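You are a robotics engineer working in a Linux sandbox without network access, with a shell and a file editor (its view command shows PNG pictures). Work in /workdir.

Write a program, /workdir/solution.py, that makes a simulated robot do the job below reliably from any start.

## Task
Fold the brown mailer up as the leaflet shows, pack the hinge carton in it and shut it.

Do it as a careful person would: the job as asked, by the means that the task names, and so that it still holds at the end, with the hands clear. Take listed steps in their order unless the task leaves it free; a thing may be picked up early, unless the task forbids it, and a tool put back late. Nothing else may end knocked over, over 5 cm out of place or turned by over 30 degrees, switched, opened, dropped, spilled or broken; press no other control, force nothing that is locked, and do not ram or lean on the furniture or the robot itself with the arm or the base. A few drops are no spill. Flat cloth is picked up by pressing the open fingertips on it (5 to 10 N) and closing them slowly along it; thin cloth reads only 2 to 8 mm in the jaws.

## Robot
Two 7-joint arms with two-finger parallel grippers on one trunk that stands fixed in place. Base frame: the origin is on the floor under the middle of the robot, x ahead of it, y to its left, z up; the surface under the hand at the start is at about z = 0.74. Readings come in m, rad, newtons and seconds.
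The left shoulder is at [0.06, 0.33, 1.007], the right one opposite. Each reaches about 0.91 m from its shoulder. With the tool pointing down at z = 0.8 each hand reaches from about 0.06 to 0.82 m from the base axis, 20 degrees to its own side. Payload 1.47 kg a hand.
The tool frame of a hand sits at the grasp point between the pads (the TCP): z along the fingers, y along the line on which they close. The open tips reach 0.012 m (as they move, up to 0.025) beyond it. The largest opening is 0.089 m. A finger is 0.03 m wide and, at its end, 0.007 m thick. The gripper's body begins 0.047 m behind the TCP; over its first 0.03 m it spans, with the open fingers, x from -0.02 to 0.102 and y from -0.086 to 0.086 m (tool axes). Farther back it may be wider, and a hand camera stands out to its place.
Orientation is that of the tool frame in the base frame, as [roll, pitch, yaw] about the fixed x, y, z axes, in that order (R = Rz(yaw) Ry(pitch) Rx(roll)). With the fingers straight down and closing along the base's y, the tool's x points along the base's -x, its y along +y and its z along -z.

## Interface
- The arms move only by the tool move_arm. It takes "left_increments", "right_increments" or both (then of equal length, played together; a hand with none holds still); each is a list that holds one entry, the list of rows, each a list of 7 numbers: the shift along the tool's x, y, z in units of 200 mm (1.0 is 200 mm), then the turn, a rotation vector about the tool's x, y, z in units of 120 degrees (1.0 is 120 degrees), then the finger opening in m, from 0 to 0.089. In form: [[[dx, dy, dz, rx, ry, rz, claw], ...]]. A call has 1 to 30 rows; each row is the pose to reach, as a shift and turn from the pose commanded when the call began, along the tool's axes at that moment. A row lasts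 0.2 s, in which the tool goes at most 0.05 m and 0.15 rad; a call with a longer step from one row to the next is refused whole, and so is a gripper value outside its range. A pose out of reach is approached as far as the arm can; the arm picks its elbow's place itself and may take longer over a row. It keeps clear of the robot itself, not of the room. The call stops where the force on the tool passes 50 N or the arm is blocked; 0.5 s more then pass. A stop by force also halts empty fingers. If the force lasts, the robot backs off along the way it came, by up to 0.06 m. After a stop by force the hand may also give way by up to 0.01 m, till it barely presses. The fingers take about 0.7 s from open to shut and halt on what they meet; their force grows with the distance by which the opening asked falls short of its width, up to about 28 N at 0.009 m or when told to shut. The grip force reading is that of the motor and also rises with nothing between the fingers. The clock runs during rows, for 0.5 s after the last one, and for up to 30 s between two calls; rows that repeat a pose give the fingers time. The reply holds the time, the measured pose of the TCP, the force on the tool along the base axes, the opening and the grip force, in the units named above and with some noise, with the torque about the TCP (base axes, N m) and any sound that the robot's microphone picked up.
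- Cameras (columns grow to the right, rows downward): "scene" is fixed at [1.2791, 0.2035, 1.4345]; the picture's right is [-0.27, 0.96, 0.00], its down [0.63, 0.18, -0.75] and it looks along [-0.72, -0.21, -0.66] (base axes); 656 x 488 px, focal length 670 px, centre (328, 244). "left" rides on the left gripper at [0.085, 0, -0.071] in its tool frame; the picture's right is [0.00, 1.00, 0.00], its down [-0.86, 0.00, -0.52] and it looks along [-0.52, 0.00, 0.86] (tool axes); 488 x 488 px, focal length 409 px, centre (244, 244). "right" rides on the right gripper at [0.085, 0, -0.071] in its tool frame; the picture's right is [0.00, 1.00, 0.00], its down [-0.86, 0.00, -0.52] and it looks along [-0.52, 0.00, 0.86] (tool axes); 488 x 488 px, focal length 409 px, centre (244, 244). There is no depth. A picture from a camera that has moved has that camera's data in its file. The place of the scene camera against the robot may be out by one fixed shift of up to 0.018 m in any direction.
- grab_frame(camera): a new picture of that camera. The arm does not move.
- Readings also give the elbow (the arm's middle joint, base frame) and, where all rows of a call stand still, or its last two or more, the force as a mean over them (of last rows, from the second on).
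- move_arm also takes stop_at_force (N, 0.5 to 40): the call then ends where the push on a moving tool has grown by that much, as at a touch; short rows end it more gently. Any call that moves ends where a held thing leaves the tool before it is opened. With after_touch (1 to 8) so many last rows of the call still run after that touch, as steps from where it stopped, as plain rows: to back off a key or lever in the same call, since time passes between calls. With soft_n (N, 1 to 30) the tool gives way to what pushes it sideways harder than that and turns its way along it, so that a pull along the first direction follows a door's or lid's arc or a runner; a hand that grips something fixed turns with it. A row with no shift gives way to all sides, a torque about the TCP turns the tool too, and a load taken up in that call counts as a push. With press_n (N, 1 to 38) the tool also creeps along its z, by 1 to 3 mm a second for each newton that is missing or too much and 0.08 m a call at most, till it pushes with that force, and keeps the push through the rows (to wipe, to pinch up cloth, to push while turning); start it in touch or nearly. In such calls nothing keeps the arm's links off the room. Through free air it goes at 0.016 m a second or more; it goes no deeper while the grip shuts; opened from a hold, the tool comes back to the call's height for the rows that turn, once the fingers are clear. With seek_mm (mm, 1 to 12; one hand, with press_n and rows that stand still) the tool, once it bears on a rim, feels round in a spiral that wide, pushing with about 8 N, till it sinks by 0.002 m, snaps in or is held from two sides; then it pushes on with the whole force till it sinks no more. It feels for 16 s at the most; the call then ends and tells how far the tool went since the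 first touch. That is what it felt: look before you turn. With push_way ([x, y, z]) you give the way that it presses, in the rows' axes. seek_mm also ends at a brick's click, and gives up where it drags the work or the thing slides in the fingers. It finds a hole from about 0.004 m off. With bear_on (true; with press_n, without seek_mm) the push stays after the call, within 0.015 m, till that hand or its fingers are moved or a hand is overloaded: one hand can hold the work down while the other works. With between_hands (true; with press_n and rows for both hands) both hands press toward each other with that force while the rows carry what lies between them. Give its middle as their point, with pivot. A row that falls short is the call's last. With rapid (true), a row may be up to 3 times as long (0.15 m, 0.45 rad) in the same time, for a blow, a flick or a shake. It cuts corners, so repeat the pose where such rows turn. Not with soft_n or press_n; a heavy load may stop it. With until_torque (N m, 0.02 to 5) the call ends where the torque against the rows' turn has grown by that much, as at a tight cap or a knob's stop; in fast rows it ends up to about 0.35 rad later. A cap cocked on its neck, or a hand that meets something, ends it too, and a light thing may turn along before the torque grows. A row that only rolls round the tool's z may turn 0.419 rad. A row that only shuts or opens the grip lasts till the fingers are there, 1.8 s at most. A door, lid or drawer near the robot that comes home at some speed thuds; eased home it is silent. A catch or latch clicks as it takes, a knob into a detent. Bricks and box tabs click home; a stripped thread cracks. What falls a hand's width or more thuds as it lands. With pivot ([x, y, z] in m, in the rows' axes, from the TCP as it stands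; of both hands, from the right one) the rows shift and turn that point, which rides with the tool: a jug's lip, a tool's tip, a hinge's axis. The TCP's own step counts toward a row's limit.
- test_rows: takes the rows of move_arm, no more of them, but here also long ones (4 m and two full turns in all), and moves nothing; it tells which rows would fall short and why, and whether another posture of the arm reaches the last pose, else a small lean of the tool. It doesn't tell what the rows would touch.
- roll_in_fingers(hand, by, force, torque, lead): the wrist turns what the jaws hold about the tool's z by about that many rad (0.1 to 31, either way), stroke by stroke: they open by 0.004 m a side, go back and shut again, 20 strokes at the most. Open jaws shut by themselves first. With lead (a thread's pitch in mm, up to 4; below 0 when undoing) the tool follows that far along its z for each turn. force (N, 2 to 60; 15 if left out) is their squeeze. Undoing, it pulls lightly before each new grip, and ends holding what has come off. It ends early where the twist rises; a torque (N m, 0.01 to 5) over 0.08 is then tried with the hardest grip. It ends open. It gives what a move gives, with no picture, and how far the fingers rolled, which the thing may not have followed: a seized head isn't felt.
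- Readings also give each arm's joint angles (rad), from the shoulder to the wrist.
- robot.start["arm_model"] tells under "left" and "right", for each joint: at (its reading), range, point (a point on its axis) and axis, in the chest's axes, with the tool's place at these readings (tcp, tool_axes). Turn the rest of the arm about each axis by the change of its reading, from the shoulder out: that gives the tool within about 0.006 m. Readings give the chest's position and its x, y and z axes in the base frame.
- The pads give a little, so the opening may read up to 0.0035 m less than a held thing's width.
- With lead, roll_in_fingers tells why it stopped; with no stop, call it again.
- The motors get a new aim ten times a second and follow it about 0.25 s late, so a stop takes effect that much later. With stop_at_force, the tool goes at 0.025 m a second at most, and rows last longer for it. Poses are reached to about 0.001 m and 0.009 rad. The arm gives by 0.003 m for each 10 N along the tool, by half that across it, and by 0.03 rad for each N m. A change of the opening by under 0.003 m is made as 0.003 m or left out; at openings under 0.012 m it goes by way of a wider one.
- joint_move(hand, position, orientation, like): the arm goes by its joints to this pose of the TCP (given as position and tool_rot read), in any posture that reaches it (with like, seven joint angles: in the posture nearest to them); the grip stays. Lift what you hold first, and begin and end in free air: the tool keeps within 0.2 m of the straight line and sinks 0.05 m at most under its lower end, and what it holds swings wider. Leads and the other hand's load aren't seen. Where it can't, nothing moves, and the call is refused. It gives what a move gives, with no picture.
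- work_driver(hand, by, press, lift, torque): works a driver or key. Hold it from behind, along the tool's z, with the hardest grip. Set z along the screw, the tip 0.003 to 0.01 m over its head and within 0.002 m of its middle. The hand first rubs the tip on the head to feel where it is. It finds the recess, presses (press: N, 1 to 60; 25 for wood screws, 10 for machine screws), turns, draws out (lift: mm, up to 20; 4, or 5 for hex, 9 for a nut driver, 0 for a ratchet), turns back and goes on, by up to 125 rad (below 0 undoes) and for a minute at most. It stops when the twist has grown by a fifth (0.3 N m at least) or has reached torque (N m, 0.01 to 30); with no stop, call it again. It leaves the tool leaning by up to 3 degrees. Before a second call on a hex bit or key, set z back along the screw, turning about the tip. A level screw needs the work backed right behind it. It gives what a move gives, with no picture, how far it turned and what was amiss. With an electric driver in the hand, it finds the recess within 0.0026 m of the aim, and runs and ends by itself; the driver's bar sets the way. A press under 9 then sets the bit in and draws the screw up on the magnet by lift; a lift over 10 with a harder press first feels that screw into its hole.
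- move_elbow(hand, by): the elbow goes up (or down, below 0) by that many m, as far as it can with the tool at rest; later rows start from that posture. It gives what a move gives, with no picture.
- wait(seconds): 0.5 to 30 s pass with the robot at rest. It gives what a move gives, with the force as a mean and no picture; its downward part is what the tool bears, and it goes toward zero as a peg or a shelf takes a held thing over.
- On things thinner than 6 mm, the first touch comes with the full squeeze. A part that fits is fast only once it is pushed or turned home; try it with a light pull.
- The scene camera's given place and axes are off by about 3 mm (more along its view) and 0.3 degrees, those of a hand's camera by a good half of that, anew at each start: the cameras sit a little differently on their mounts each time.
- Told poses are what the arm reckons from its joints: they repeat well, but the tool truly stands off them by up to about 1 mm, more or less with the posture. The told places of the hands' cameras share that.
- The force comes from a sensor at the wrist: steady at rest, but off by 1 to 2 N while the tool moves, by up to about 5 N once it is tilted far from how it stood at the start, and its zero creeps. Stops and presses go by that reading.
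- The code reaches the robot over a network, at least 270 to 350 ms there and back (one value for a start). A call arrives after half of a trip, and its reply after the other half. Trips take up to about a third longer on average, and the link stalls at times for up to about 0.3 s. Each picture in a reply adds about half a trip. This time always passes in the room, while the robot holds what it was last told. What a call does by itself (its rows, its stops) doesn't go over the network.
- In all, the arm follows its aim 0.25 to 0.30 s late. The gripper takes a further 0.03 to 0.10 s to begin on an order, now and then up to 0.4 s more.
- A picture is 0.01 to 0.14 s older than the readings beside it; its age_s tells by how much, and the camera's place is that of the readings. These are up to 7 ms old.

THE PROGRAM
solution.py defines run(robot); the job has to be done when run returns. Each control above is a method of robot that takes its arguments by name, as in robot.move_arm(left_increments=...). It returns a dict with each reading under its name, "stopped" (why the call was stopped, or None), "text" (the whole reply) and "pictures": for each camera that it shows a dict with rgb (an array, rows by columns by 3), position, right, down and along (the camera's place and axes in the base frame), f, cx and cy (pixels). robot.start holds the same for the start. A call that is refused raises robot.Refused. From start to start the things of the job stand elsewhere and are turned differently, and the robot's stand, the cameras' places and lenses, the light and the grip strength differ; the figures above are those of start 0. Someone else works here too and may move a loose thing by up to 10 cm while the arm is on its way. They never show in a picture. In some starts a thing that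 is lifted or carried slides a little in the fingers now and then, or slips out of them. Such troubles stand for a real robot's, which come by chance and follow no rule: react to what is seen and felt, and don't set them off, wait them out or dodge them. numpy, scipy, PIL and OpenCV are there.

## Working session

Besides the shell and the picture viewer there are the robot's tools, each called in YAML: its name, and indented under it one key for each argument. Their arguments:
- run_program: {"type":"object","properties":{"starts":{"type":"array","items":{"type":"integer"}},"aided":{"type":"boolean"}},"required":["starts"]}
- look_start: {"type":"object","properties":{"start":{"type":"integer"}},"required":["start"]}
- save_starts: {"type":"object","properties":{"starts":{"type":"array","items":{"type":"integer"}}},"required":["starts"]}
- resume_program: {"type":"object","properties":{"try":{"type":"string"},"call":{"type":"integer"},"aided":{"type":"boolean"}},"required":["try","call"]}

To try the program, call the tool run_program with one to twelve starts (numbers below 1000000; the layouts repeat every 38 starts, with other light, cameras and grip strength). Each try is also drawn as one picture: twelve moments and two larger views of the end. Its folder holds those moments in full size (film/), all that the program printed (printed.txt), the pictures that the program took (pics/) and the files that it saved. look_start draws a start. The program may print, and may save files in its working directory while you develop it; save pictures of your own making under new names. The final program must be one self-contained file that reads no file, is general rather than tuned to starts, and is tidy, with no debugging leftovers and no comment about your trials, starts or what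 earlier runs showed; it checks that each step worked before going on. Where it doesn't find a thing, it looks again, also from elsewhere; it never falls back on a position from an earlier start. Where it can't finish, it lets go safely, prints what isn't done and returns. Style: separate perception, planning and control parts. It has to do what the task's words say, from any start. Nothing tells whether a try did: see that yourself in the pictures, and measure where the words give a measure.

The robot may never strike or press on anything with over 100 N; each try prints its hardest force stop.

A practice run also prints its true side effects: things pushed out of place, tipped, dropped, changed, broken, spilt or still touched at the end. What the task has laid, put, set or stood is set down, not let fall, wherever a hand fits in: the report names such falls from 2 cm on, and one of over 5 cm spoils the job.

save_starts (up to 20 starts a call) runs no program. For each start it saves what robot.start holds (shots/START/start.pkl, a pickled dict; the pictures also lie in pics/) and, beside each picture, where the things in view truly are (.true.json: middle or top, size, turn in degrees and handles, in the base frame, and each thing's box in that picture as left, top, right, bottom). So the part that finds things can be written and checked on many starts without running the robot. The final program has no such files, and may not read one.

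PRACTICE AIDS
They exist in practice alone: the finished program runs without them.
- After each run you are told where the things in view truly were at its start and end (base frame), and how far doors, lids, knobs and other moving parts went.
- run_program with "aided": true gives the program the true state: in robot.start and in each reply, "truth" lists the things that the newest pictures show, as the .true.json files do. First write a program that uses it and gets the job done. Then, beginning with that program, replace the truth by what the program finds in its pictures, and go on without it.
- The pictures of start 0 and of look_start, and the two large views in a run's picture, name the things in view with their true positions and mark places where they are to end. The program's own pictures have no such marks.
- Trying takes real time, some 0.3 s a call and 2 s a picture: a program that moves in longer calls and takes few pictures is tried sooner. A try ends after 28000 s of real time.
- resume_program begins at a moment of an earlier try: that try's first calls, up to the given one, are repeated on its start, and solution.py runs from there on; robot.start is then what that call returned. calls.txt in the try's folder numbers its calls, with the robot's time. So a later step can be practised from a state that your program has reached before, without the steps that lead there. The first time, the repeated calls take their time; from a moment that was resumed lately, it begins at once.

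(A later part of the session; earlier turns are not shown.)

```bash
cd /workdir && sed -n 1,340p src/g_job.py
```

```text
# ----------------------------------------------------------------------------------------------
# Control. With the lid toward the robot, each hand works on the end of the mailer on its side
# while the other holds the front wall.
# ----------------------------------------------------------------------------------------------

class Hands:
    """The moves that all steps share. Stops are in the mailer's frame unless said otherwise."""

    def __init__(self, arms, eyes):
        self.arms, self.eyes, self.planner = arms, eyes, Planner(arms)
        self.mailer = None
        self.holds = {}

    @property
    def holder(self):
        return next((hand for hand, hold in self.holds.items() if hold == 'wall'), None)

    @property
    def loose(self):
        return not {'wall', 'side', 'press'} & set(self.holds.values())

    @property
    def firm(self):
        """Whether the front wall is kept upright, by a hand or by a finished side."""
        return not self.loose or self.mailer.locked('front')

    def placed(self, stops):
        return moved(self.mailer.frame, stops)

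    def where(self, hand):
        return inverse(self.mailer.frame) @ self.arms.told[hand][0], self.arms.told[hand][1]

    def tip(self, hand):
        """Where the fingertips of a shut hand truly are."""
        return apply(inverse(self.mailer.frame) @ self.arms.tool(hand), finger_reach(0) * Z)

    def push(self, hand):
        return self.mailer.frame[:3, :3].T @ self.arms.force(hand)

    def stroke(self, hand, stops, **options):
        self.arms.move(hand, self.placed(stops), **options)

    def creep(self, hand, stops, force=7):
        """Goes slowly along stops (base frame), and tells whether the fingers have run into something."""
        return self.arms.move(hand, stops, 5, stop_at_force=force)

    def travel(self, hand, stops, ignore=()):
        """Takes a free hand to the first of these stops (base frame) in a posture that suits them all."""
        goal = self.planner.sweep(hand, stops, ignore=ignore)[2]
        if goal is None:
            raise Trouble('the hand cannot get there')
        if abs(stops[0][1] - self.arms.told[hand][1]) > 3:
            self.arms.play(hand, [(self.arms.told[hand][0], stops[0][1])])
        if abs(self.arms.joints(hand) - goal).max() > 0.04:
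            for joints in self.planner.route(hand, goal, self.mailer, ignore):
                self.arms.jump(hand, joints)

    def park(self, hand):
        if np.linalg.norm(self.arms.tool(hand)[:3, 3] - rest_pose(hand)[:3, 3]) > 20:
            self.travel(hand, [(rest_pose(hand), self.arms.told[hand][1])])

    def view(self, hand, target, sides):
        """Aims the camera of a free hand at a point from one of these bearings, and tells whether it could."""
        views = [viewpoint(target, side, out, up) for out, up in ((80, 310), (30, 340), (150, 360), (300, 280)) for side in sides]
        with contextlib.suppress(Trouble):
            self.travel(hand, [self.planner.outlook(hand, views)])
            return True
        return False

    def watch(self, hand, coming=()):
        self.travel(hand, [self.planner.post(hand, self.mailer, coming)])

    def outlooks(self, still):
        """Takes the free hands from one place to the next from which they see the mailer."""
        free = [hand for hand in HANDS if hand not in self.holds]
        if still:
            yield
        for hand in free:
            self.watch(hand)
        yield
        for hand in free:
            if self.view(hand, self.mailer.frame[:3, 3], [-END[hand] * side for side in (30, 60, 90)]):
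                yield

    def held(self, mailer):
        """A mailer that has been seen, set right by where the hand on its front wall is."""
        if not self.holder:
            return mailer
        felt = mailer.held_by(self.arms.tool(self.holder))
        return felt if felt.offset(mailer) < 8 else mailer

    def look(self, changes=(), still=False):
        """Finds the mailer anew. `changes` are the angles that the last stroke should have left."""
        if self.holder and self.arms.opening(self.holder) < 0.3:
            self.let_go(self.holder)
        before, self.mailer = self.mailer, self.held(self.mailer.copy(changes))
        for _ in self.outlooks(still):
            found = self.eyes.mailer(self.eyes.views(), self.mailer, changes, bool(self.holder))
            if found:
                self.mailer = self.held(found)
                return
        self.mailer = before
        raise Trouble('the mailer is not to be seen')

    def check_place(self):
        """A mailer that no hand holds may have been moved."""
        planned = self.mailer
        self.look(still=True)
        if planned.offset(self.mailer) > 25:
            raise Trouble('the mailer has been moved')
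        if planned.offset(self.mailer) < 5:
            self.mailer = planned

    def reach(self, strokes):
        """Takes hands to the beginnings of their strokes (hand -> stops), and makes sure of the mailer's place."""
        def go():
            for hand, stops in placed.items():
                self.travel(hand, stops)

        placed = {hand: self.placed(stops) for hand, stops in strokes.items()}
        go()
        if self.loose:
            self.check_place()
            go()

    def bear_on(self, hand, spot, force):
        self.travel(hand, self.placed([raised(spot, 110), spot]))
        self.holds[hand] = 'press'
        self.stroke(hand, [raised(spot, 110), raised(spot, 12), spot])
        self.arms.bear(hand, force)

    def let_go(self, hand):
        """Takes the load off a hand, opens it if it grips something, and draws it back."""
        hold, opening = self.holds.pop(hand, None), self.arms.opening(hand)
        if hold == 'carton' and opening > CARTON[1] - 5:
            self.creep(hand, [raised(self.arms.told[hand], -75)], 4)
        if hold in ('wall', 'side') or opening > self.arms.told[hand][1] + 1:
            opening = min(WIDE, opening + {'wall': 17 if self.firm else 29, 'side': 50}.get(hold, 12))
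        here = self.arms.tool(hand), opening
        ways = [[drawn_back(here, 12), raised(drawn_back(here, back), 120 - back)] for back in (120, 55, 15)]
        way = rated(ways[::-1] if hold in ('press', 'stop') else ways, lambda stops: self.planner.sweep(hand, stops, True, ('carton',))[0])[1]
        self.arms.move(hand, [here] * 3 + (way or ways[1]))

    def clear_off(self):
        """Lets go of everything and takes both hands out of the way, the one that does not hold first."""
        for hand in sorted(HANDS, key=lambda hand: hand in self.holds):
            if hand in self.holds or self.arms.tool(hand)[2, 3] < TABLE + 220:
                self.let_go(hand)
        for hand in HANDS:
            self.park(hand)

    def take_hold(self, hand, grip, opening, then=()):
        entry = wall_entry(self.mailer, grip, opening)
        self.reach({hand: entry + list(then)})
        self.stroke(hand, entry[:2])
        if self.creep(hand, self.placed(entry[2:])):
            raise Trouble('the fingers have run into something at the front wall')
        self.stroke(hand, [(grip[0], opening * share) for share in (0.7, 0.45, 0.2, 0, 0)])
        self.holds[hand] = 'wall'
        if not 0.3 < self.arms.opening(hand) < 5:
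            raise Trouble('the front wall is not in the jaws')

    def hold_with(self, hand):
        """Has this hand hold the front wall, and the other let go."""
        other = other_hand(hand)
        if self.holds.get(hand) != 'wall':
            if hand in self.holds:
                self.let_go(hand)
            opening = 22 if self.holder or self.mailer.locked('front') else 44
            self.take_hold(hand, self.planner.wall_hold(hand, self.mailer, opening), opening)
        if other in self.holds:
            self.let_go(other)

    def slide_to(self, station):
        if station is not self.mailer:
            grip = self.where(self.holder)
            self.arms.move(self.holder, [(place.frame @ grip[0], 0.0) for place in self.planner.slide(self.mailer, station)])
            self.mailer = station
            self.look()
            if not self.holder or station.offset(self.mailer) > 30:
                raise Trouble('the mailer has slipped in the fingers')

    def set_up(self, hand, strokes, then=lambda station: 1):
        """Has the other hand hold the mailer where this one has room for one of the strokes, and says for which."""
        holder = other_hand(hand)
        self.hold_with(holder)
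        grip = self.where(holder)

        def rate(option):
            station, variant = option
            rating, body = self.planner.rate_slide(holder, grip, self.mailer, station)
            if rating >= 0:
                rating = min(rating, self.planner.rate(hand, moved(station.frame, strokes[variant]), body))
            return (rating if rating < 0 else min(rating, then(station))) * (1.3 if station is self.mailer else 1)

        station, variant = best(itertools.product(self.planner.stations(self.mailer), strokes), rate)
        if station is not self.mailer:
            self.park(hand)
            self.slide_to(station)
        return variant

    def feel_height(self, hand, stop_at, level):
        """Lowers a fingertip on what lies at about this level, and gives the height that it gets down to."""
        self.stroke(hand, [stop_at(level + up) for up in (20, 8, 4, 0, -4)])
        return self.tip(hand)[2]

    def feel_edge(self, hand, stop_at, way, reach, force):
        """Presses a fingertip on an edge that lies about `reach` out along `way`.

        The fingertip comes in a little high, so as not to catch on the table's rim. Gives how far out the edge
        truly lies, and by how much the two arms give under the force.
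        """
        self.stroke(hand, [raised(stop_at(reach + 9), 2.2)], stride=4)
        free, holder = self.push(hand) @ way, self.tip(other_hand(hand))
        self.stroke(hand, [raised(stop_at(reach + 2), 2.2)] + [stop_at(reach + 2)] * 2, stride=4)
        reach -= force / 2.2
        for _ in range(7):
            self.stroke(hand, [stop_at(reach)], stride=4)
            felt = self.push(hand) @ way - free
            if abs(felt - force) < 0.17 * force:
                lag = self.tip(hand) - apply(self.where(hand)[0], finger_reach(0) * Z)
                give = (lag + holder - self.tip(other_hand(hand))) @ way
                return reach + give, give
            reach -= np.clip((force - felt) / 1.8, -4, 5)
        raise Trouble('the edge of the card is not where it was seen')


class Job(Hands):
    """The steps of the leaflet, the packing and the shutting."""

    def __init__(self, arms, eyes):
        super().__init__(arms, eyes)
        self.attempt = 0
        self.pressed = []

    def find_blank(self):
        """Looks for the leaflet and the blank from high above the table, and gives the views that show them."""
        starts = {hand: self.arms.tool(hand) for hand in HANDS}
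        for back, out in ((0, 0), (110, 0), (0, 110), (-70, 50)):
            for hand, frame in starts.items():
                above = shift(max(0, TABLE + 380 - frame[2, 3]) * Z) @ frame
                way = [above] * (not back + out) + [shift((-back, -END[hand] * out, 0)) @ above]
                self.arms.move(hand, [(one, WIDE) for one in way])
            views = self.eyes.views()
            leaflet, self.mailer = self.eyes.leaflet(views), self.eyes.blank(views)
            if leaflet and self.mailer:
                self.planner.things['leaflet'] = leaflet
                return views
        self.mailer = None
        raise Trouble('the blank and the leaflet are not to be seen')

    def circle(self):
        """Views of the blank from opposite sides with each hand, or None if it has been moved meanwhile."""
        views = []
        for hand in HANDS:
            self.park(other_hand(hand))
            for sides in ((-90, -60, -120, -150), (90, 60, 120)):
                if not self.view(hand, self.mailer.frame[:3, 3], [-END[hand] * side for side in sides]):
                    continue
                views += self.eyes.views(('scene', hand))
                planned, self.mailer = self.mailer, self.eyes.blank(views[-2:], self.mailer) or self.mailer
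                if planned.offset(self.mailer) > 15:
                    return None
        return views

    def survey(self):
        """Finds the things, and learns how the cameras sit from views of the flat blank."""
        first = self.find_blank()
        around = self.circle()
        views = self.circle() if around is None else first + around
        if not views:
            raise Trouble('the blank does not lie still')
        self.mailer = self.eyes.calibrate(self.mailer, views)
        self.planner.things['leaflet'], self.planner.rim = self.eyes.leaflet(views), self.eyes.rim(views)
        with contextlib.suppress(Trouble):
            self.planner.things['carton'] = self.eyes.carton(first, self.mailer) or self.find_carton()

    def fold_front(self):
        """One hand pins the floor while the other lifts the front wall by its edge and folds it up."""
        def whole(sway, place, flip):
            return [front_blade(place, flip, 112, 110), front_blade(place, flip, 112, 0)] + front_stroke(place, flip, sway)

        sway, place, flip = best(itertools.product((0, -12, -22, 12), (30, -30), (1, -1)),
                                 lambda option: self.planner.rate('left', self.placed(whole(*option))))
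        swept = np.vstack(self.planner.sweep('left', self.placed(whole(sway, place, flip)))[1])
        spots = [pin((place, -15), bearing(toward), lean, bearing(toward + roll))
                 for lean, rolls in ((20, (0, 90, -90)), (33, (90, -90)), (45, (90, -90)))
                 for toward in (-90, -125, -155) for roll in rolls]
        spot = best(spots, lambda one: self.planner.rate('right', self.placed([raised(one, 110), one]), swept))
        self.park('right')
        self.reach({'left': whole(sway, place, flip), 'right': [raised(spot, 110), spot]})
        self.bear_on('right', spot, 26)
        blade, edge = partial(front_blade, place, flip), HALF_WIDTH + WALL
        if self.mailer.angles['front'] < 14:
            low = self.feel_height('left', lambda up: blade(edge - 20, up), CARD) - CARD - (1.2, 1.8, 0.0)[self.attempt % 3]
            self.stroke('left', [blade(edge - 20, 9), blade(edge + 9, 9)])
            edge, give = self.feel_edge('left', lambda out: blade(out, low), Y, edge, 14)
            self.stroke('left', front_pry(place, flip, edge - WALL, give, low))
        self.stroke('left', front_stroke(place, flip, sway, edge - WALL))
        self.let_go('right')
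        self.look({'front': 73})

    def break_back(self):
        """Starts the back wall's crease: the wall is pinned and the floor swung up.

        If the floor is down again too early, the front wall has slid in the jaws and needs a new grip.
        """
        spots = [pin((55, -75), bearing(toward), 42, bearing(toward + roll)) for toward in (-30, -55) for roll in (-90, 90)]
        grips = [wall_grip(-1, lean, flip) for lean in (10, 30) for flip in (-1, 1)]

        def rate_spot(station, spot, body):
            return self.planner.rate('right', moved(station.frame, [raised(spot, 110), spot]), body)

        def rate(option):
            station, grip = option
            rating, body = self.planner.rate_slide('left', grip, self.mailer, station, wall_entry(self.mailer, grip, 44),
                                                   floor_tilt(grip))
            return rating if rating < 0 else min(rating, rated(spots, lambda spot: 1.5 * rate_spot(station, spot, body))[0])

        station, grip = best(itertools.product(self.planner.stations(self.mailer, False), grips), rate)
        onward = [(place.frame @ grip[0], 0.0) for place in self.planner.slide(self.mailer, station)]
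        self.park('right')
        self.take_hold('left', grip, 44, moved(inverse(self.mailer.frame), onward + moved(station.frame, floor_tilt(grip))))
        self.slide_to(station)
        tilt = floor_tilt(self.where('left'))
        body = self.planner.sweep('left', self.placed(tilt), True)[1][-1]
        self.bear_on('right', best(spots, lambda spot: rate_spot(self.mailer, spot, body)), 24)
        self.stroke('left', tilt + tilt[:5:-2] + [tilt[6]])
        self.let_go('right')
        if self.creep('left', self.placed(tilt[5::-1]), 8):
            self.let_go('left')
        self.look({'back': 27})

    def fold_back(self):
        """One hand pins a side while the other draws the back wall up by the tuck."""
        self.hold_with('left')
        grip, spot = self.where('left'), pin((122, 10), X, 45, Y)
```

```bash
cd /workdir && sed -n 341,660p src/g_job.py; cat src/z_run.py
```

```text
        def rate(option):
            station, stroke = option
            rating, _ = self.planner.rate_slide('left', grip, self.mailer, station)
            return rating if rating < 0 else min(rating, self.planner.rate_pair(
                'left', moved(station.frame, stroke), moved(station.frame, [raised(spot, 110), spot])))

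        strokes = [back_stroke(self.mailer, 35, flip) for flip in (-1, 1)]
        station, stroke = best(itertools.product(self.planner.stations(self.mailer), strokes), rate)
        self.slide_to(station)
        self.bear_on('right', spot, 18)
        self.let_go('left')
        self.reach({'left': stroke})
        self.stroke('left', stroke)
        self.look({'back': 64, 'front': 73})

    def fold_ear(self, wall, end):
        hand = WORKER[end]
        self.set_up(hand, {0: sum(ear_stroke(self.mailer, wall, end), [])})
        there, back = ear_stroke(self.mailer, wall, end)
        self.reach({hand: there + back})
        self.stroke(hand, there)
        self.stroke(hand, back)
        self.look({(wall + ' ear', end): 88} | ({'back': 50} if wall == 'back' else {}))

    def lift_side(self, end):
        """A lift that slips leaves the edge off the table, so every other attempt goes in under it at once."""
        hand, blade = WORKER[end], partial(side_blade, end, 25)
        whole = [blade(SIDE_END + 14, 90), *sum(side_lift(end), [])]
        self.set_up(hand, {0: whole})
        self.reach({hand: whole})
        low = max(-1.2, self.feel_height(hand, lambda up: blade(SIDE_END + 14, up), 0) - 0.5)
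        if self.attempt % 2:
            self.stroke(hand, [raised(side_under(end, 2.6, radius), low) for radius in (118, 102)], stride=5)
            strokes = side_lift(end, HALF_LENGTH, 4.5, low, 2.6)
        else:
            edge, give = self.feel_edge(hand, lambda out: blade(out, low), end * X, SIDE_END, 6)
            strokes = side_lift(end, edge - SIDE_END + HALF_LENGTH, give, low)
        for stroke in strokes:
            self.stroke(hand, stroke)
        self.look({('outer', end): 42, ('top', end): 11})

    def hold_ears(self, end):
        """Keeps both long walls upright with one hand, so that the other is free for the first side."""
        def rate_rolls(station):
            return min(self.planner.rate_support(station),
                       *(self.planner.rate_pair(WORKER[side], moved(station.frame, side_scoop(side) + side_roll(side)),
                                                moved(station.frame, [side_vice(-side, 9)])) for side in (1, -1)))

        hand = WORKER[end]
        self.set_up(hand, {0: notch_stroke(self.mailer, end)}, rate_rolls)
        stroke = notch_stroke(self.mailer, end)
        self.reach({hand: stroke})
        free = self.push(hand)
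        self.stroke(hand, stroke)
        self.holds[hand] = 'press'
        for _ in range(2):
            step = np.clip((self.push(hand) - free - 20 * Z) / 2.2, -4, 4) * (0, 1, 1)
            self.stroke(hand, moved(shift(step), [self.where(hand)]))
        if (self.push(hand) - free)[2] < 10:
            raise Trouble('the fingers have missed the ears')
        self.let_go(other_hand(hand))
        self.look({'back': 88, 'front': 90})
        if self.mailer.angles['back'] < 76:
            raise Trouble('the ears have slipped from under the fingers')

    def hold_side(self, end):
        """Has a hand hold its finished double wall, and the other let go."""
        hand = WORKER[end]
        if self.holds.get(hand) != 'side':
            entry = moved(shift(12 * end * X), [side_vice(end, 42, 130), side_vice(end, 42)])
            self.reach({hand: entry})
            self.stroke(hand, entry)
            self.pinch_side(end)
        if other_hand(hand) in self.holds:
            self.let_go(other_hand(hand))

    def pinch_side(self, end):
        hand = WORKER[end]
        self.holds[hand] = 'side'
        for opening in (32, 26, 21, 17, 13, 9):
            self.stroke(hand, [side_vice(end, opening)])
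        self.stroke(hand, [(side_vice(end, 9)[0], 0.0)] * 3)
        if not 7.5 < self.arms.opening(hand) < 11:
            raise Trouble('the double wall has not come together')

    def roll_side(self, end):
        """Rolls a side over its ears and pinches it till its tab is in the slot. The hand keeps its hold."""
        hand = WORKER[end]
        if self.mailer.angles['outer', end] < 12:
            self.lift_side(end)
        if self.mailer.rolled(-end):
            self.hold_side(-end)
            self.look({'back': 85})
        else:
            self.hold_ears(-end)
        scoop, roll = side_scoop(end), side_roll(end)
        self.reach({hand: scoop + roll})
        self.stroke(hand, scoop)
        self.stroke(hand, roll)
        self.pinch_side(end)
        self.mailer = self.mailer.copy({('outer', end): 90, ('top', end): 80, ('inner', end): 100})

    def seat_side(self, end):
        """Lets go of a double wall and presses it down flat."""
        hand = WORKER[end]
        if not self.mailer.rolled(end):
            self.roll_side(end)
        if self.holds.get(hand) != 'side':
            self.hold_side(end)
        loose = side_vice(end, 9)[0], 60.0
        self.stroke(hand, [loose] * 4 + [raised(loose, 62)] + [side_top(end, 68)] * 4)
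        self.holds[hand] = 'press'
        self.stroke(hand, [side_top(end, 59)], stride=3)
        self.arms.bear(hand, 20 if end in self.pressed else 14)
        self.stroke(hand, [side_top(end, 60), side_top(end, 130)])
        del self.holds[hand]
        self.pressed.append(end)
        self.mailer = self.mailer.copy({'front': 89, 'back': 89, ('top', end): 91, ('inner', end): 88})
        self.look({('outer', end): 90})

    def seated(self, end, presses):
        """One press will do if both tabs have been heard to drop into their slots."""
        return self.mailer.rolled(end) and self.pressed.count(end) >= (1 if self.arms.clicks > 1 else presses)

    def fold_tuck(self):
        hand = WORKER[-1]
        entry, there, back = tuck_stroke(self.mailer, -1)
        self.set_up(hand, {0: entry + there + back})
        self.reach({hand: entry + there + back})
        self.stroke(hand, entry)
        if not 0.3 < self.arms.opening(hand) < 5:
            raise Trouble('the tuck is not in the jaws')
        self.stroke(hand, there)
        self.stroke(hand, back)
        self.look({'tuck': 55})

    def fold_wing(self, end):
        hand = WORKER[end]
        rise = self.set_up(hand, {rise: sum(wing_stroke(self.mailer, end, rise), []) for rise in (34, 45)})
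        there, back = wing_stroke(self.mailer, end, rise)
        self.reach({hand: there + back})
        self.stroke(hand, there)
        self.stroke(hand, back)
        self.look({('wing', end): 94})

    def make_room(self, rate):
        """Frees both hands, with the mailer at a place that has a good rating."""
        if rate(self.mailer) < 0.5:
            self.set_up('right', {0: [(inverse(self.mailer.frame) @ rest_pose('right'), 0.0)]}, rate)
        for hand in list(self.holds):
            self.let_go(hand)

    def find_carton(self, hands=HANDS):
        """Looks for the carton, if need be with these hands from several places."""
        def outlooks():
            yield
            last = [self.planner.things['carton'].frame[:3, 3]] if 'carton' in self.planner.things else []
            around = [self.mailer.frame[:3, 3] + (x, y, 0) for x, y in ((300, -100), (0, 0), (150, -150))]
            for target, hand in itertools.product(last + around, hands):
                self.park(other_hand(hand))
                if self.view(hand, target, (180, 150, 210, 120)):
                    yield

        for _ in outlooks():
            carton = self.eyes.carton(self.eyes.views(), self.mailer)
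            if carton:
                self.planner.things['carton'] = carton
                return carton
        raise Trouble('the carton is not to be seen')

    def come_to_carton(self, hand, carton, stops):
        """Takes a hand over the first of these stops (base frame), and gives the carton's motion if that is slight."""
        stops = [raised(stops[0], 70, WIDE), *stops]
        self.travel(hand, stops, ('carton',))
        seen = self.find_carton([hand])
        yaw = wrap(heading(seen.frame[:3, 0]) - heading(carton.frame[:3, 0]), 180)
        way = seen.frame[:3, 3] - carton.frame[:3, 3]
        if np.linalg.norm(way) + abs(yaw) > 25:
            return None
        self.travel(hand, stops, ('carton',))
        return shift(way) @ turn(Z, yaw, carton.frame[:3, 3])

    def grip_carton(self, hand, carton, stops):
        """Grips the carton at the first of these stops (base frame), unless it has been moved."""
        motion = self.come_to_carton(hand, carton, stops)
        if motion is None:
            return False
        grip, = moved(motion, stops[:1])
        self.arms.move(hand, [raised(grip, height, WIDE) for height in (70, 30)])
        if self.creep(hand, [(grip[0], WIDE)]):
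            raise Trouble('the fingers have run into something at the carton')
        self.arms.move(hand, [(grip[0], opening) for opening in (78, 70, 62, 54, 0, 0)])
        if abs(self.arms.opening(hand) - CARTON[1]) > 5:
            raise Trouble('the carton is not in the jaws')
        self.holds[hand] = 'carton'
        self.arms.move(hand, [raised(grip, 8)], laden=True)
        return True

    def drag_carton(self, carton):
        """Draws the carton nearer with a fingertip on its top."""
        hand, stops = self.planner.drag(carton, self.mailer)
        self.park(other_hand(hand))
        motion = self.come_to_carton(hand, carton, stops)
        if motion is None:
            return
        touch, end = moved(motion, stops)
        self.arms.move(hand, [raised(touch, up) for up in (70, 60, 50, 38, 25, 12)])
        if self.creep(hand, [raised(touch, -7)], 3):
            depth = self.arms.tool(hand)[2, 3] - touch[0][2, 3] - 4
            self.arms.move(hand, [raised(touch, depth), raised(end, depth)], stride=9)
        self.arms.move(hand, [raised(self.arms.told[hand], up) for up in (15, 50)])
        self.park(hand)

    def packed(self):
        carton = self.planner.things.get('carton')
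        return bool(carton) and all(abs(apply(inverse(self.mailer.frame), carton.frame[:3, 3])[:2]) < (40, 32))

    def pack(self):
        """Brings the carton within easy reach, grips it from above and sets it down in the mailer."""
        self.make_room(lambda station: self.planner.rate(PACKER, moved(station.frame, packing(-1)[0]), ignore=('carton',)))
        for _ in range(9):
            carton = self.find_carton()
            if self.packed():
                return
            rating, way = self.planner.way_in(carton, self.mailer)
            if rating < 0.6:
                self.drag_carton(carton)
                continue
            self.park(PACKER)
            self.watch(other_hand(PACKER), way[0])
            if self.grip_carton(PACKER, carton, way[0]):
                self.put_in(PACKER, way[1])
                self.find_carton()
                return

    def put_in(self, hand, flip):
        there, down, away = packing(flip)
        self.stroke(hand, there[:1], stride=25, laden=True)
        self.check_place()
        self.stroke(hand, there, stride=20, laden=True)
        self.creep(hand, self.placed(down), 5)
        if self.where(hand)[0][2, 3] > down[-1][0][2, 3] + 8:
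            self.stroke(hand, there[::-1], stride=20, laden=True)
            raise Trouble('the carton does not go down to the floor')
        del self.holds[hand]
        self.stroke(hand, moved(shift(self.where(hand)[0][:3, 3] - down[-1][0][:3, 3]), away))
        self.look()

    def shut(self):
        """Makes sure that the flaps are still folded; then one hand stands behind the mailer and the other shuts the lid."""
        def rate(option, station):
            end, flip = option
            return self.planner.rate_pair(WORKER[-end], moved(station.frame, sum(lid_stroke(self.mailer, flip), [])),
                                          moved(station.frame, [raised(backstop(end, 25), 70), backstop(end, 0)]))

        for step in self.flap_steps():
            self.carry_out(*step)
        options = ((1, 1), (1, -1), (-1, -1), (-1, 1))
        self.planner.things.pop('carton', None)
        self.make_room(lambda station: rated(options, lambda option: rate(option, station))[0])
        end, flip = best(options, lambda option: rate(option, self.mailer))
        stopper, hand = WORKER[end], WORKER[-end]
        swing, press = lid_stroke(self.mailer, flip)
        entry = [raised(backstop(end, 25), 70)] + [backstop(end, gap) for gap in (25, 8, 0)]
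        self.park(hand)
        self.reach({stopper: entry, hand: swing + press})
        self.stroke(stopper, entry)
        self.holds[stopper] = 'stop'
        self.stroke(hand, swing)
        self.stroke(hand, press)
        self.stroke(hand, [raised(press[-1], 15), raised(press[-1], 150)])
        self.let_go(stopper)
        self.mailer = self.mailer.copy({'tuck': 89})
        self.look({'lid': 89})

    def beyond(self, name, angle):
        return lambda: self.mailer.angles[name] > angle

    def flap_steps(self):
        yield 'tuck', self.fold_tuck, self.beyond('tuck', 35)
        for end in (-1, 1):
            yield f'{WORKER[end]} wing', partial(self.fold_wing, end), self.beyond(('wing', end), 82)

    def steps(self):
        """Each step with its name and with the test that it has worked."""
        yield 'front wall', self.fold_front, self.beyond('front', 55)
        yield "back wall's crease", self.break_back, self.beyond('back', 17)
        yield 'back wall', self.fold_back, self.beyond('back', 55)
        for end, side in WORKER.items():
            for wall in ('back', 'front'):
                yield f'{side} {wall} ear', partial(self.fold_ear, wall, end), self.beyond((wall + ' ear', end), 72)
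            yield f'{side} outer wall', partial(self.lift_side, end), self.beyond(('outer', end), 22)
        for end, side in WORKER.items():
            yield f'{side} inner wall', partial(self.roll_side, end), lambda end=end: self.mailer.rolled(end)
        for presses, (end, side) in itertools.product((1, 2), WORKER.items()):
            yield f'{side} tab', partial(self.seat_side, end), partial(self.seated, end, presses)
        yield from self.flap_steps()
        yield 'packing', self.pack, self.packed
        yield 'shutting', self.shut, lambda: self.mailer.shut

    def carry_out(self, name, step, done):
        """Tries a step till it has worked."""
        for self.attempt in range(5):
            if done():
                return
            try:
                step()
            except Trouble as trouble:
                print(f'Trouble with the {name}: {trouble}')
                self.clear_off()
                self.look()
        if not done():
            raise Trouble(f'the {name} has not worked')


def run(robot):
    arms = Arms(robot)
    job = Job(arms, Eyes(arms))
    steps_left = list(job.steps())
    try:
        job.survey()
        while steps_left:
            job.carry_out(*steps_left[0])
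            del steps_left[0]
        print('The mailer is folded, packed and shut.')
    except Trouble as trouble:
        print(f'Giving up, as {trouble}. Not done:', ', '.join(dict.fromkeys(name for name, _, _ in steps_left)))
    finally:
        if job.mailer:
            with contextlib.suppress(Trouble):
                job.clear_off()
```

```bash
cd /workdir && cat src/e_strokes.py
```

```text
# ----------------------------------------------------------------------------------------------
# Planning, first part: the strokes of the fingers, as stops in the mailer's frame.
# ----------------------------------------------------------------------------------------------

JAW = 45.0
TIP_CORNERS = np.array([(sx * (8 + 7 * cos(t)), sy * PAD, 7 * sin(t) - 7)
                        for sx in (1, -1) for sy in (1, -1) for t in steps(0, 90, 15)]
                       + [(sx * 8.5, sy * 13, -8) for sx in (1, -1) for sy in (1, -1)])


def leaning(toward, lean):
    """The z axis of a tool whose top leans toward a level direction."""
    return -cos(lean) * Z - sin(lean) * unit(toward)


def drawn_back(one, distance, opening=None):
    return one[0] @ shift(-distance * Z), one[1] if opening is None else opening


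def raised(one, height, opening=None):
    return shift(height * Z) @ one[0], one[1] if opening is None else opening


def edge_at(point, way, lean, x, opening, offset):
    """Jaws that close along `way` and lean toward it; `offset` from their middle, the tip is at `point`."""
    rotation = axes(leaning(way, lean), x)
    return stop(point, rotation[:, 2], x, opening, (0, np.sign(rotation[:, 1] @ way) * offset, 0))


def poke(point, normal, z, x):
    """Shut fingers that touch a face with this outward normal, their middle over `point`."""
    depth = -(TIP_CORNERS @ (axes(z, x).T @ normal)).min()
    return stop(point + depth * normal, z, x)


def pin(point, toward, lean, x):
    """Shut fingers just over a spot of flat card on which they are to lean."""
    return poke(np.array([*point, CARD + 1.5]), Z, leaning(toward, lean), x)


def wall_grip(end, lean, flip=1, place=32.0):
    """Jaws shut on the front wall, near one end and leaning away from the other."""
    return stop(np.array([end * place, HALF_WIDTH, 18]), leaning(end * X, lean), flip * end * X, CARD)[0], 0.0


def wall_entry(mailer, grip, opening):
    """Open jaws come down over the front wall, which may lean outward."""
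    aside = shift(30 * cos(mailer.angles['front']) * Y)
    return [(aside @ drawn_back(grip, distance)[0], opening) for distance in (120, 48, 0)]


def front_blade(place, flip, y, z, lean=0.0):
    return edge_at(np.array([place, y, z]), Y, lean, flip * X, 0.0, -PAD)


def front_pry(place, flip, root, give, low):
    """Lifts the edge of the front wall by friction, far enough that it stays off the table afterwards."""
    radius = WALL - give
    return ([front_blade(place, flip, root + radius * cos(angle), radius * sin(angle) + low)
             for angle in (*steps(0, 24, 2.5), *steps(29, 70, 5))]
            + [front_blade(place, flip, root + WALL * cos(angle) + gap, WALL * sin(angle))
               for angle, gap in ((60, 3), (45, 8), (30, 16))])


def front_stroke(place, flip, sway, root=HALF_WIDTH):
    """Slips under the raised edge of the front wall and pushes the wall well past upright."""
    def blade(out, up, lean):
        frame, opening = front_blade(place, flip, root + out, up, lean)
        return turn(Y, sway, (place, 0, up)) @ frame, opening

    def under(angle):
        return blade(44 * cos(angle), CARD / 2 + 44 * sin(angle), np.interp(angle, [15, 45], [30, 45]))

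    entry = [blade(out, up, 30) for out, up in ((64, 26), (60, 9), (54, 8.5), (51, 8.5), (48, 8.5), (45.5, 8.5))]
    angles = (*steps(10, 50, 5), *steps(57, 146, 7), 146, 146, *steps(132, 62, 14))
    return entry + [under(angle) for angle in angles] + [raised(under(62), 90)]


def floor_tilt(grip):
    """Swings the floor up about the back wall's crease by the grip on the front wall."""
    return [(turn(X, angle, (0, -HALF_WIDTH, CARD / 2)) @ turn(X, -0.29 * angle, (0, HALF_WIDTH, CARD / 2)) @ grip[0],
             grip[1]) for angle in steps(0, 76, 5)]


def back_hook(mailer, place, flip, angle, load=1.0, gap=0.0):
    """Open jaws over the end of the tuck, with the back wall at this angle."""
    lid = mailer.angles['lid'] + load * np.interp(angle - mailer.angles['back'], [0, 45], [0, 8])
    panel = mailer.copy({'back': angle, 'lid': lid, 'tuck': 0.27 * lid}).panel('tuck')
    end = apply(panel, (place, TUCK_END, 0))
    point = end - (1.4 + gap) * Y - 20 * Z if panel[1, 1] > 0 else end + 20 * panel[:3, 1] + Y
    return edge_at(point, -Y, 7, flip * X, JAW, JAW / 2)


def back_stroke(mailer, place, flip):
    """Hooks the end of the tuck and draws the back wall, with the lid on it, well past upright."""
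    begin = mailer.angles['back']
    entry = back_hook(mailer, place, flip, begin, gap=20)
    leave = back_hook(mailer, place, flip, 72, 0, 12)
    return ([raised(entry, 70), entry]
            + [back_hook(mailer, place, flip, angle) for angle in (*steps(begin, 140, 5), 140)]
            + [back_hook(mailer, place, flip, angle, 0) for angle in steps(134, 72, 8)]
            + [leave, raised(leave, 70)])


def ear_poke(mailer, wall, end, angle, gap=0.0):
    side = 1 if wall == 'front' else -1
    sway = np.interp(angle, [0, 20, 60, 90, 120, 157], [0, 14, 10, 2, -3, -6]) if wall == 'back' else 0
    panel = mailer.panel(wall, mailer.angles[wall] + sway)
    out, inward, up = end * X, panel[:3, 2], side * panel[:3, 1]
    along, normal = cos(angle) * out + sin(angle) * inward, sin(angle) * out - cos(angle) * inward
    if wall == 'back':
        marks = [0, 60, 90, 120, 157]
        z = -unit(Z + np.interp(angle, marks, [0.72, 0.72, 0.68, 0.5, 0.3]) * out
                  + np.interp(angle, marks, [-0.1, 0.3, 0.45, 0.48, 0.5]) * Y)
    else:
        z = -unit(up + np.interp(angle, [100, 157], [0.45, 0.3]) * out)
    point = (apply(panel, (end * EAR_HINGE, side * HALF_WIDTH, CARD / 2)) + 23 * up
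             + np.interp(angle, [0, 90, 146], [33, 31, 33]) * along + (CARD / 2 + gap) * normal)
    finger = poke(point, normal, z, out)
    lowest = apply(finger[0], TIP_CORNERS + finger_reach(0) * Z)[:, 2].min()
    return shift(max(0, 6 - lowest) / up[2] * up) @ finger[0], 0.0


def ear_stroke(mailer, wall, end, top=172):
    """Pushes an ear nearly flat against its wall, so that it springs back to square."""
    begin = max(0.0, mailer.angles[wall + ' ear', end] - 10)
    entry, leave = ear_poke(mailer, wall, end, begin, 8), ear_poke(mailer, wall, end, 75, 4)
    there = [ear_poke(mailer, wall, end, angle) for angle in (*steps(begin, top, 8), top)]
    back = [ear_poke(mailer, wall, end, angle) for angle in steps(145, 85, 15)]
    return [drawn_back(entry, 110), entry] + there, back + [leave, drawn_back(leave, 110)]


def side_blade(end, place, out, up, lean=0.0):
    return edge_at(np.array([end * out, place, up]), end * X, lean, Y, 0.0, -PAD)


def side_under(end, angle, radius=94.0, root=HALF_LENGTH):
    return side_blade(end, 25, root + radius * cos(angle), radius * sin(angle),
                      np.interp(angle, [0, 8, 18, 85, 98], [0, 28, 38, 42, 35]))


def side_beyond(end):
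    """Shut fingers just outside a side that has been lifted."""
    return side_blade(end, 25, SIDE_END + 10, 39, 28)


def side_lift(end, root=HALF_LENGTH, give=3.0, low=0.0, begin=0.0):
    """Lifts the edge of a side by friction, leans in under it and pushes the outer wall upright."""
    length = SIDE_END - HALF_LENGTH - give
    there = [raised(side_under(end, angle, np.interp(angle, [0, 8, 17, 30], [length, length - 0.6, 95, 94]), root),
                    low * cos(angle)) for angle in (*steps(begin, 22, 1.25), *steps(25, 98, 4))]
    back = [side_under(end, angle, 94, root) for angle in steps(86, 22, 13)]
    return there, back + [side_beyond(end), raised(side_beyond(end), 90)]


def side_scoop(end):
    """Slips under a side that has been lifted before and pushes the outer wall upright again."""
    return [raised(side_beyond(end), 90), side_beyond(end)] + [side_under(end, angle) for angle in steps(18, 98, 6)]


def side_roll(end, root=HALF_LENGTH):
    """Rolls the inner wall over with one finger, and ends with open jaws down on both sides of the double wall."""
    stroke, way = [], end * X
    course = ([(roll, 0) for roll in steps(24, 78, 6)] + [(78, share) for share in steps(0.3, 1, 0.14)]
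              + [(roll, 1) for roll in steps(78, 135, 4)])
    for roll, share in course:
        top = min(roll - 12, 95)
        panel = Mailer(0, 0, 0, {('outer', end): 90, ('top', end): top, ('inner', end): roll - top}).panel(('inner', end))
        lean = np.interp(roll, [20, 78, 110, 135], [32, 0, 8, 0])
        point = apply(panel, (end * (INNER_HINGE + np.interp(roll, [20, 78, 100, 135], [38, 30, 32, 46])),
                              np.interp(roll, [20, 78], [25, 13]), 0))
        if roll < 90 + lean:
            point = point + PAD * (cos(lean) * way - sin(lean) * Z)
        opening = share * ((HALF_LENGTH + CARD / 2 - point @ way) / cos(lean) + np.interp(roll, [100, 135], [14, 2]))
        stroke.append(edge_at(point + (root - HALF_LENGTH) * way, way, lean, Y, opening, -opening / 2))
    return stroke + [side_vice(end, stroke[-1][1], up) for up in (14, 10, 6.5)]


def side_vice(end, opening, up=6.5):
    return edge_at(np.array([end * (HALF_LENGTH + CARD / 2), 13, up]), end * X, 0, Y, opening, opening / 2)


def side_top(end, up):
    return stop(np.array([end * (HALF_LENGTH - 3.3), 10, up]), -Z, Y)


def notch_finger(end, angle, depth):
    """Shut fingers on the slanted edge of a back ear, with the back wall at this angle."""
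    up, out = cos(angle) * -Y + sin(angle) * Z, sin(angle) * Y + cos(angle) * Z
    corner = (end * EAR_HINGE, -HALF_WIDTH, CARD / 2) + (48 - 0.53 * depth) * out + (41.5 - 0.85 * depth) * up
    return stop(corner, leaning(Y, 8), Y, 0.0, (-8, 0, -7))


def notch_stroke(mailer, end):
    """Draws the back wall upright by an ear, and ends in the notch between that ear and the front one."""
    begin = mailer.angles['back']
    above = notch_finger(end, begin, -8)
    return ([raised(above, 80), above] + [notch_finger(end, begin, depth) for depth in (-3, 0, 3)]
            + [notch_finger(end, angle, 6) for angle in steps(begin, 85, 3)])


def tuck_grip(mailer, end, angle, opening=0.0):
    """Jaws on the tuck from one side."""
    panel = mailer.panel('tuck', angle)
    return stop(apply(panel, (end * 46, TUCK_HINGE - 29, CARD / 2)), -end * X, -panel[:3, 1], CARD)[0], opening


def tuck_stroke(mailer, end, top=112):
    """Comes at the tuck from the side, grips it, and rolls it about its crease."""
    begin = mailer.angles['tuck']
    around, leave = tuck_grip(mailer, end, begin, 50), tuck_grip(mailer, end, 52, 30)
    return ([drawn_back(around, 90), around] + [tuck_grip(mailer, end, begin, gap) for gap in (35, 20, 10, 0, 0)],
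            [tuck_grip(mailer, end, angle) for angle in (*steps(begin, top, 7), top)],
            [tuck_grip(mailer, end, angle) for angle in steps(top, 52, 8)] + [leave] * 3 + [drawn_back(leave, 90)])


def wing_jaw(mailer, end, angle, rise, share=0.0, gap=0.0):
    """From the side, a finger on a wing; with a `share` of 1 the other finger is behind the lid."""
    panel = mailer.panel('lid')
    out, up, inward = end * X, -panel[:3, 1], panel[:3, 2]
    hinge = apply(panel, (end * WING_HINGE, LID_HINGE - 44, CARD / 2))
    point = (hinge + np.interp(angle, [0, 80, 172], [31, 30, 27]) * (cos(angle) * out + sin(angle) * inward)
             + (CARD / 2 + gap) * (sin(angle) * out - cos(angle) * inward) - PAD * (angle < 90) * inward)
    opening = share * ((point - hinge) @ inward + CARD / 2 + np.interp(angle, [100, 130], [10, 0]))
    z = -cos(rise) * out - sin(rise) * up
    rotation = axes(z, up)
    corner = (8, np.sign(rotation[:, 1] @ inward) * opening / 2, -7) - 7 * rotation.T @ out
    return stop(point, z, up, opening, corner)


def wing_stroke(mailer, end, rise):
    """Pushes a wing round and pinches it nearly flat against the lid, so that it springs back to square."""
    begin = max(0.0, mailer.angles['wing', end] - 15)
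    entry, leave = wing_jaw(mailer, end, begin, rise, 0, 10), wing_jaw(mailer, end, 75, rise, 1.15, 8)
    there = ([wing_jaw(mailer, end, angle, rise) for angle in steps(begin, 80, 8)]
             + [wing_jaw(mailer, end, 80, rise, share) for share in steps(0.2, 1, 0.2)]
             + [wing_jaw(mailer, end, angle, rise, 1) for angle in (*steps(89, 176, 8), 176)])
    back = [wing_jaw(mailer, end, angle, rise, 1.15) for angle in steps(160, 85, 12)]
    return [drawn_back(entry, 80), entry] + there, back + [leave, drawn_back(leave, 80)]


def carton_grip(carton, sign):
    """Jaws shut across a carton from above (base frame)."""
    return stop(carton.frame[:3, 3] + Z, -Z, sign * carton.frame[:3, 0], CARTON[1])[0], 0.0


def carton_touch(carton, place, facing, lean):
    """Shut fingers that point along the level `facing`, with a corner on the top of a carton (base frame)."""
    return stop(apply(carton.frame, (place, 0, CARTON[2] / 2)), leaning(-facing, lean), facing, 0.0, (-15, 0, 0))


def packing(flip):
    """Takes the carton over the front wall and onto the floor, tipped forward to keep the gripper off the lid."""
    grip = stop((CARTON[2] / 2 + 1) * Z, -Z, flip * X, CARTON[1])[0]

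    def held(y, z, tilt=15, opening=0.0):
        return shift((0, y, z)) @ turn(X, -tilt, (0, CARTON[1] / 2, 0)) @ grip, opening

    there = [held(135, 10, 0), held(120, 35, 8)] + [held(*spot) for spot in ((100, 65), (60, 65), (22, 64), (8, 49), (-3, 26), (-3, 16))]
    away = ([held(-3, CARD, 15, 59)] * 4 + [held(-3, 16, 15, 59), held(0, 31, 15, 59)] + [held(0, 31, 15, 20)] * 3
            + [held(*spot, 15, 20) for spot in ((12, 49), (30, 64), (70, 75), (90, 130))])
    return there, [held(-3, CARD - 1)], away


def backstop(end, gap):
    """Shut fingers behind the back wall, leaning back and toward one end."""
    return poke(np.array([0, -HALF_WIDTH - CARD / 2 - 2 - gap, 38]), -Y, -unit((0.68 * end, -0.42, 0.6)), -Y)


def lid_vee(lid, tuck, flip, slack=0.0):
    """Jaws astride the tuck's crease: one fingertip is on the tuck and the other on the lid, or `slack` off it."""
    mailer = Mailer(0, 0, 0, {'back': 90, 'lid': lid, 'tuck': tuck})
    panel, lean = mailer.panel('lid'), np.interp(lid, [0, 66], [-24, 12])
    point = apply(mailer.panel('tuck'), (0, TUCK_HINGE - np.interp(lid, [0, 40, 66, 77], [29, 28, 23, 19]), 1.0))
    opening = (point - panel[:3, 3]) @ panel[:3, 2] / cos(lid - lean) + slack
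    return edge_at(point, Y, lean, flip * X, opening, opening / 2)


def lid_finger(lid, flip):
    """Open jaws with one fingertip on the lid, and the other clear of the front wall."""
    point = apply(Mailer(0, 0, 0, {'back': 90, 'lid': lid}).panel('lid'), (0, TUCK_HINGE + 44, 0))
    opening = np.interp(lid, [77, 80], [48, 72])
    return edge_at(point, Y, np.interp(lid, [77, 83], [12, 0]), flip * X, opening, -opening / 2)


def lid_stroke(mailer, flip):
    """Bends the tuck, swings the lid down with the tuck behind the front wall, and presses the lid flush."""
    def bent(lid):
        return np.interp(lid, [0, 25, 52, 66, 77], [100, 104, 127, 127, 115])

    begin, tuck = np.clip(mailer.angles['lid'], 0, 48), min(mailer.angles['tuck'], 70) - 10
    entry = [lid_vee(begin, angle, flip, np.interp(angle, [tuck, 92, 100], [22, 9, 4]))
             for angle in steps(tuck, bent(begin), 9)]
    return ([drawn_back(entry[0], 70)] + entry + [lid_vee(lid, bent(lid), flip, -1) for lid in steps(begin, 77, 3.5)],
            [lid_finger(lid, flip) for lid in (*steps(78, 83, 1), *steps(85, 93, 2))])
```

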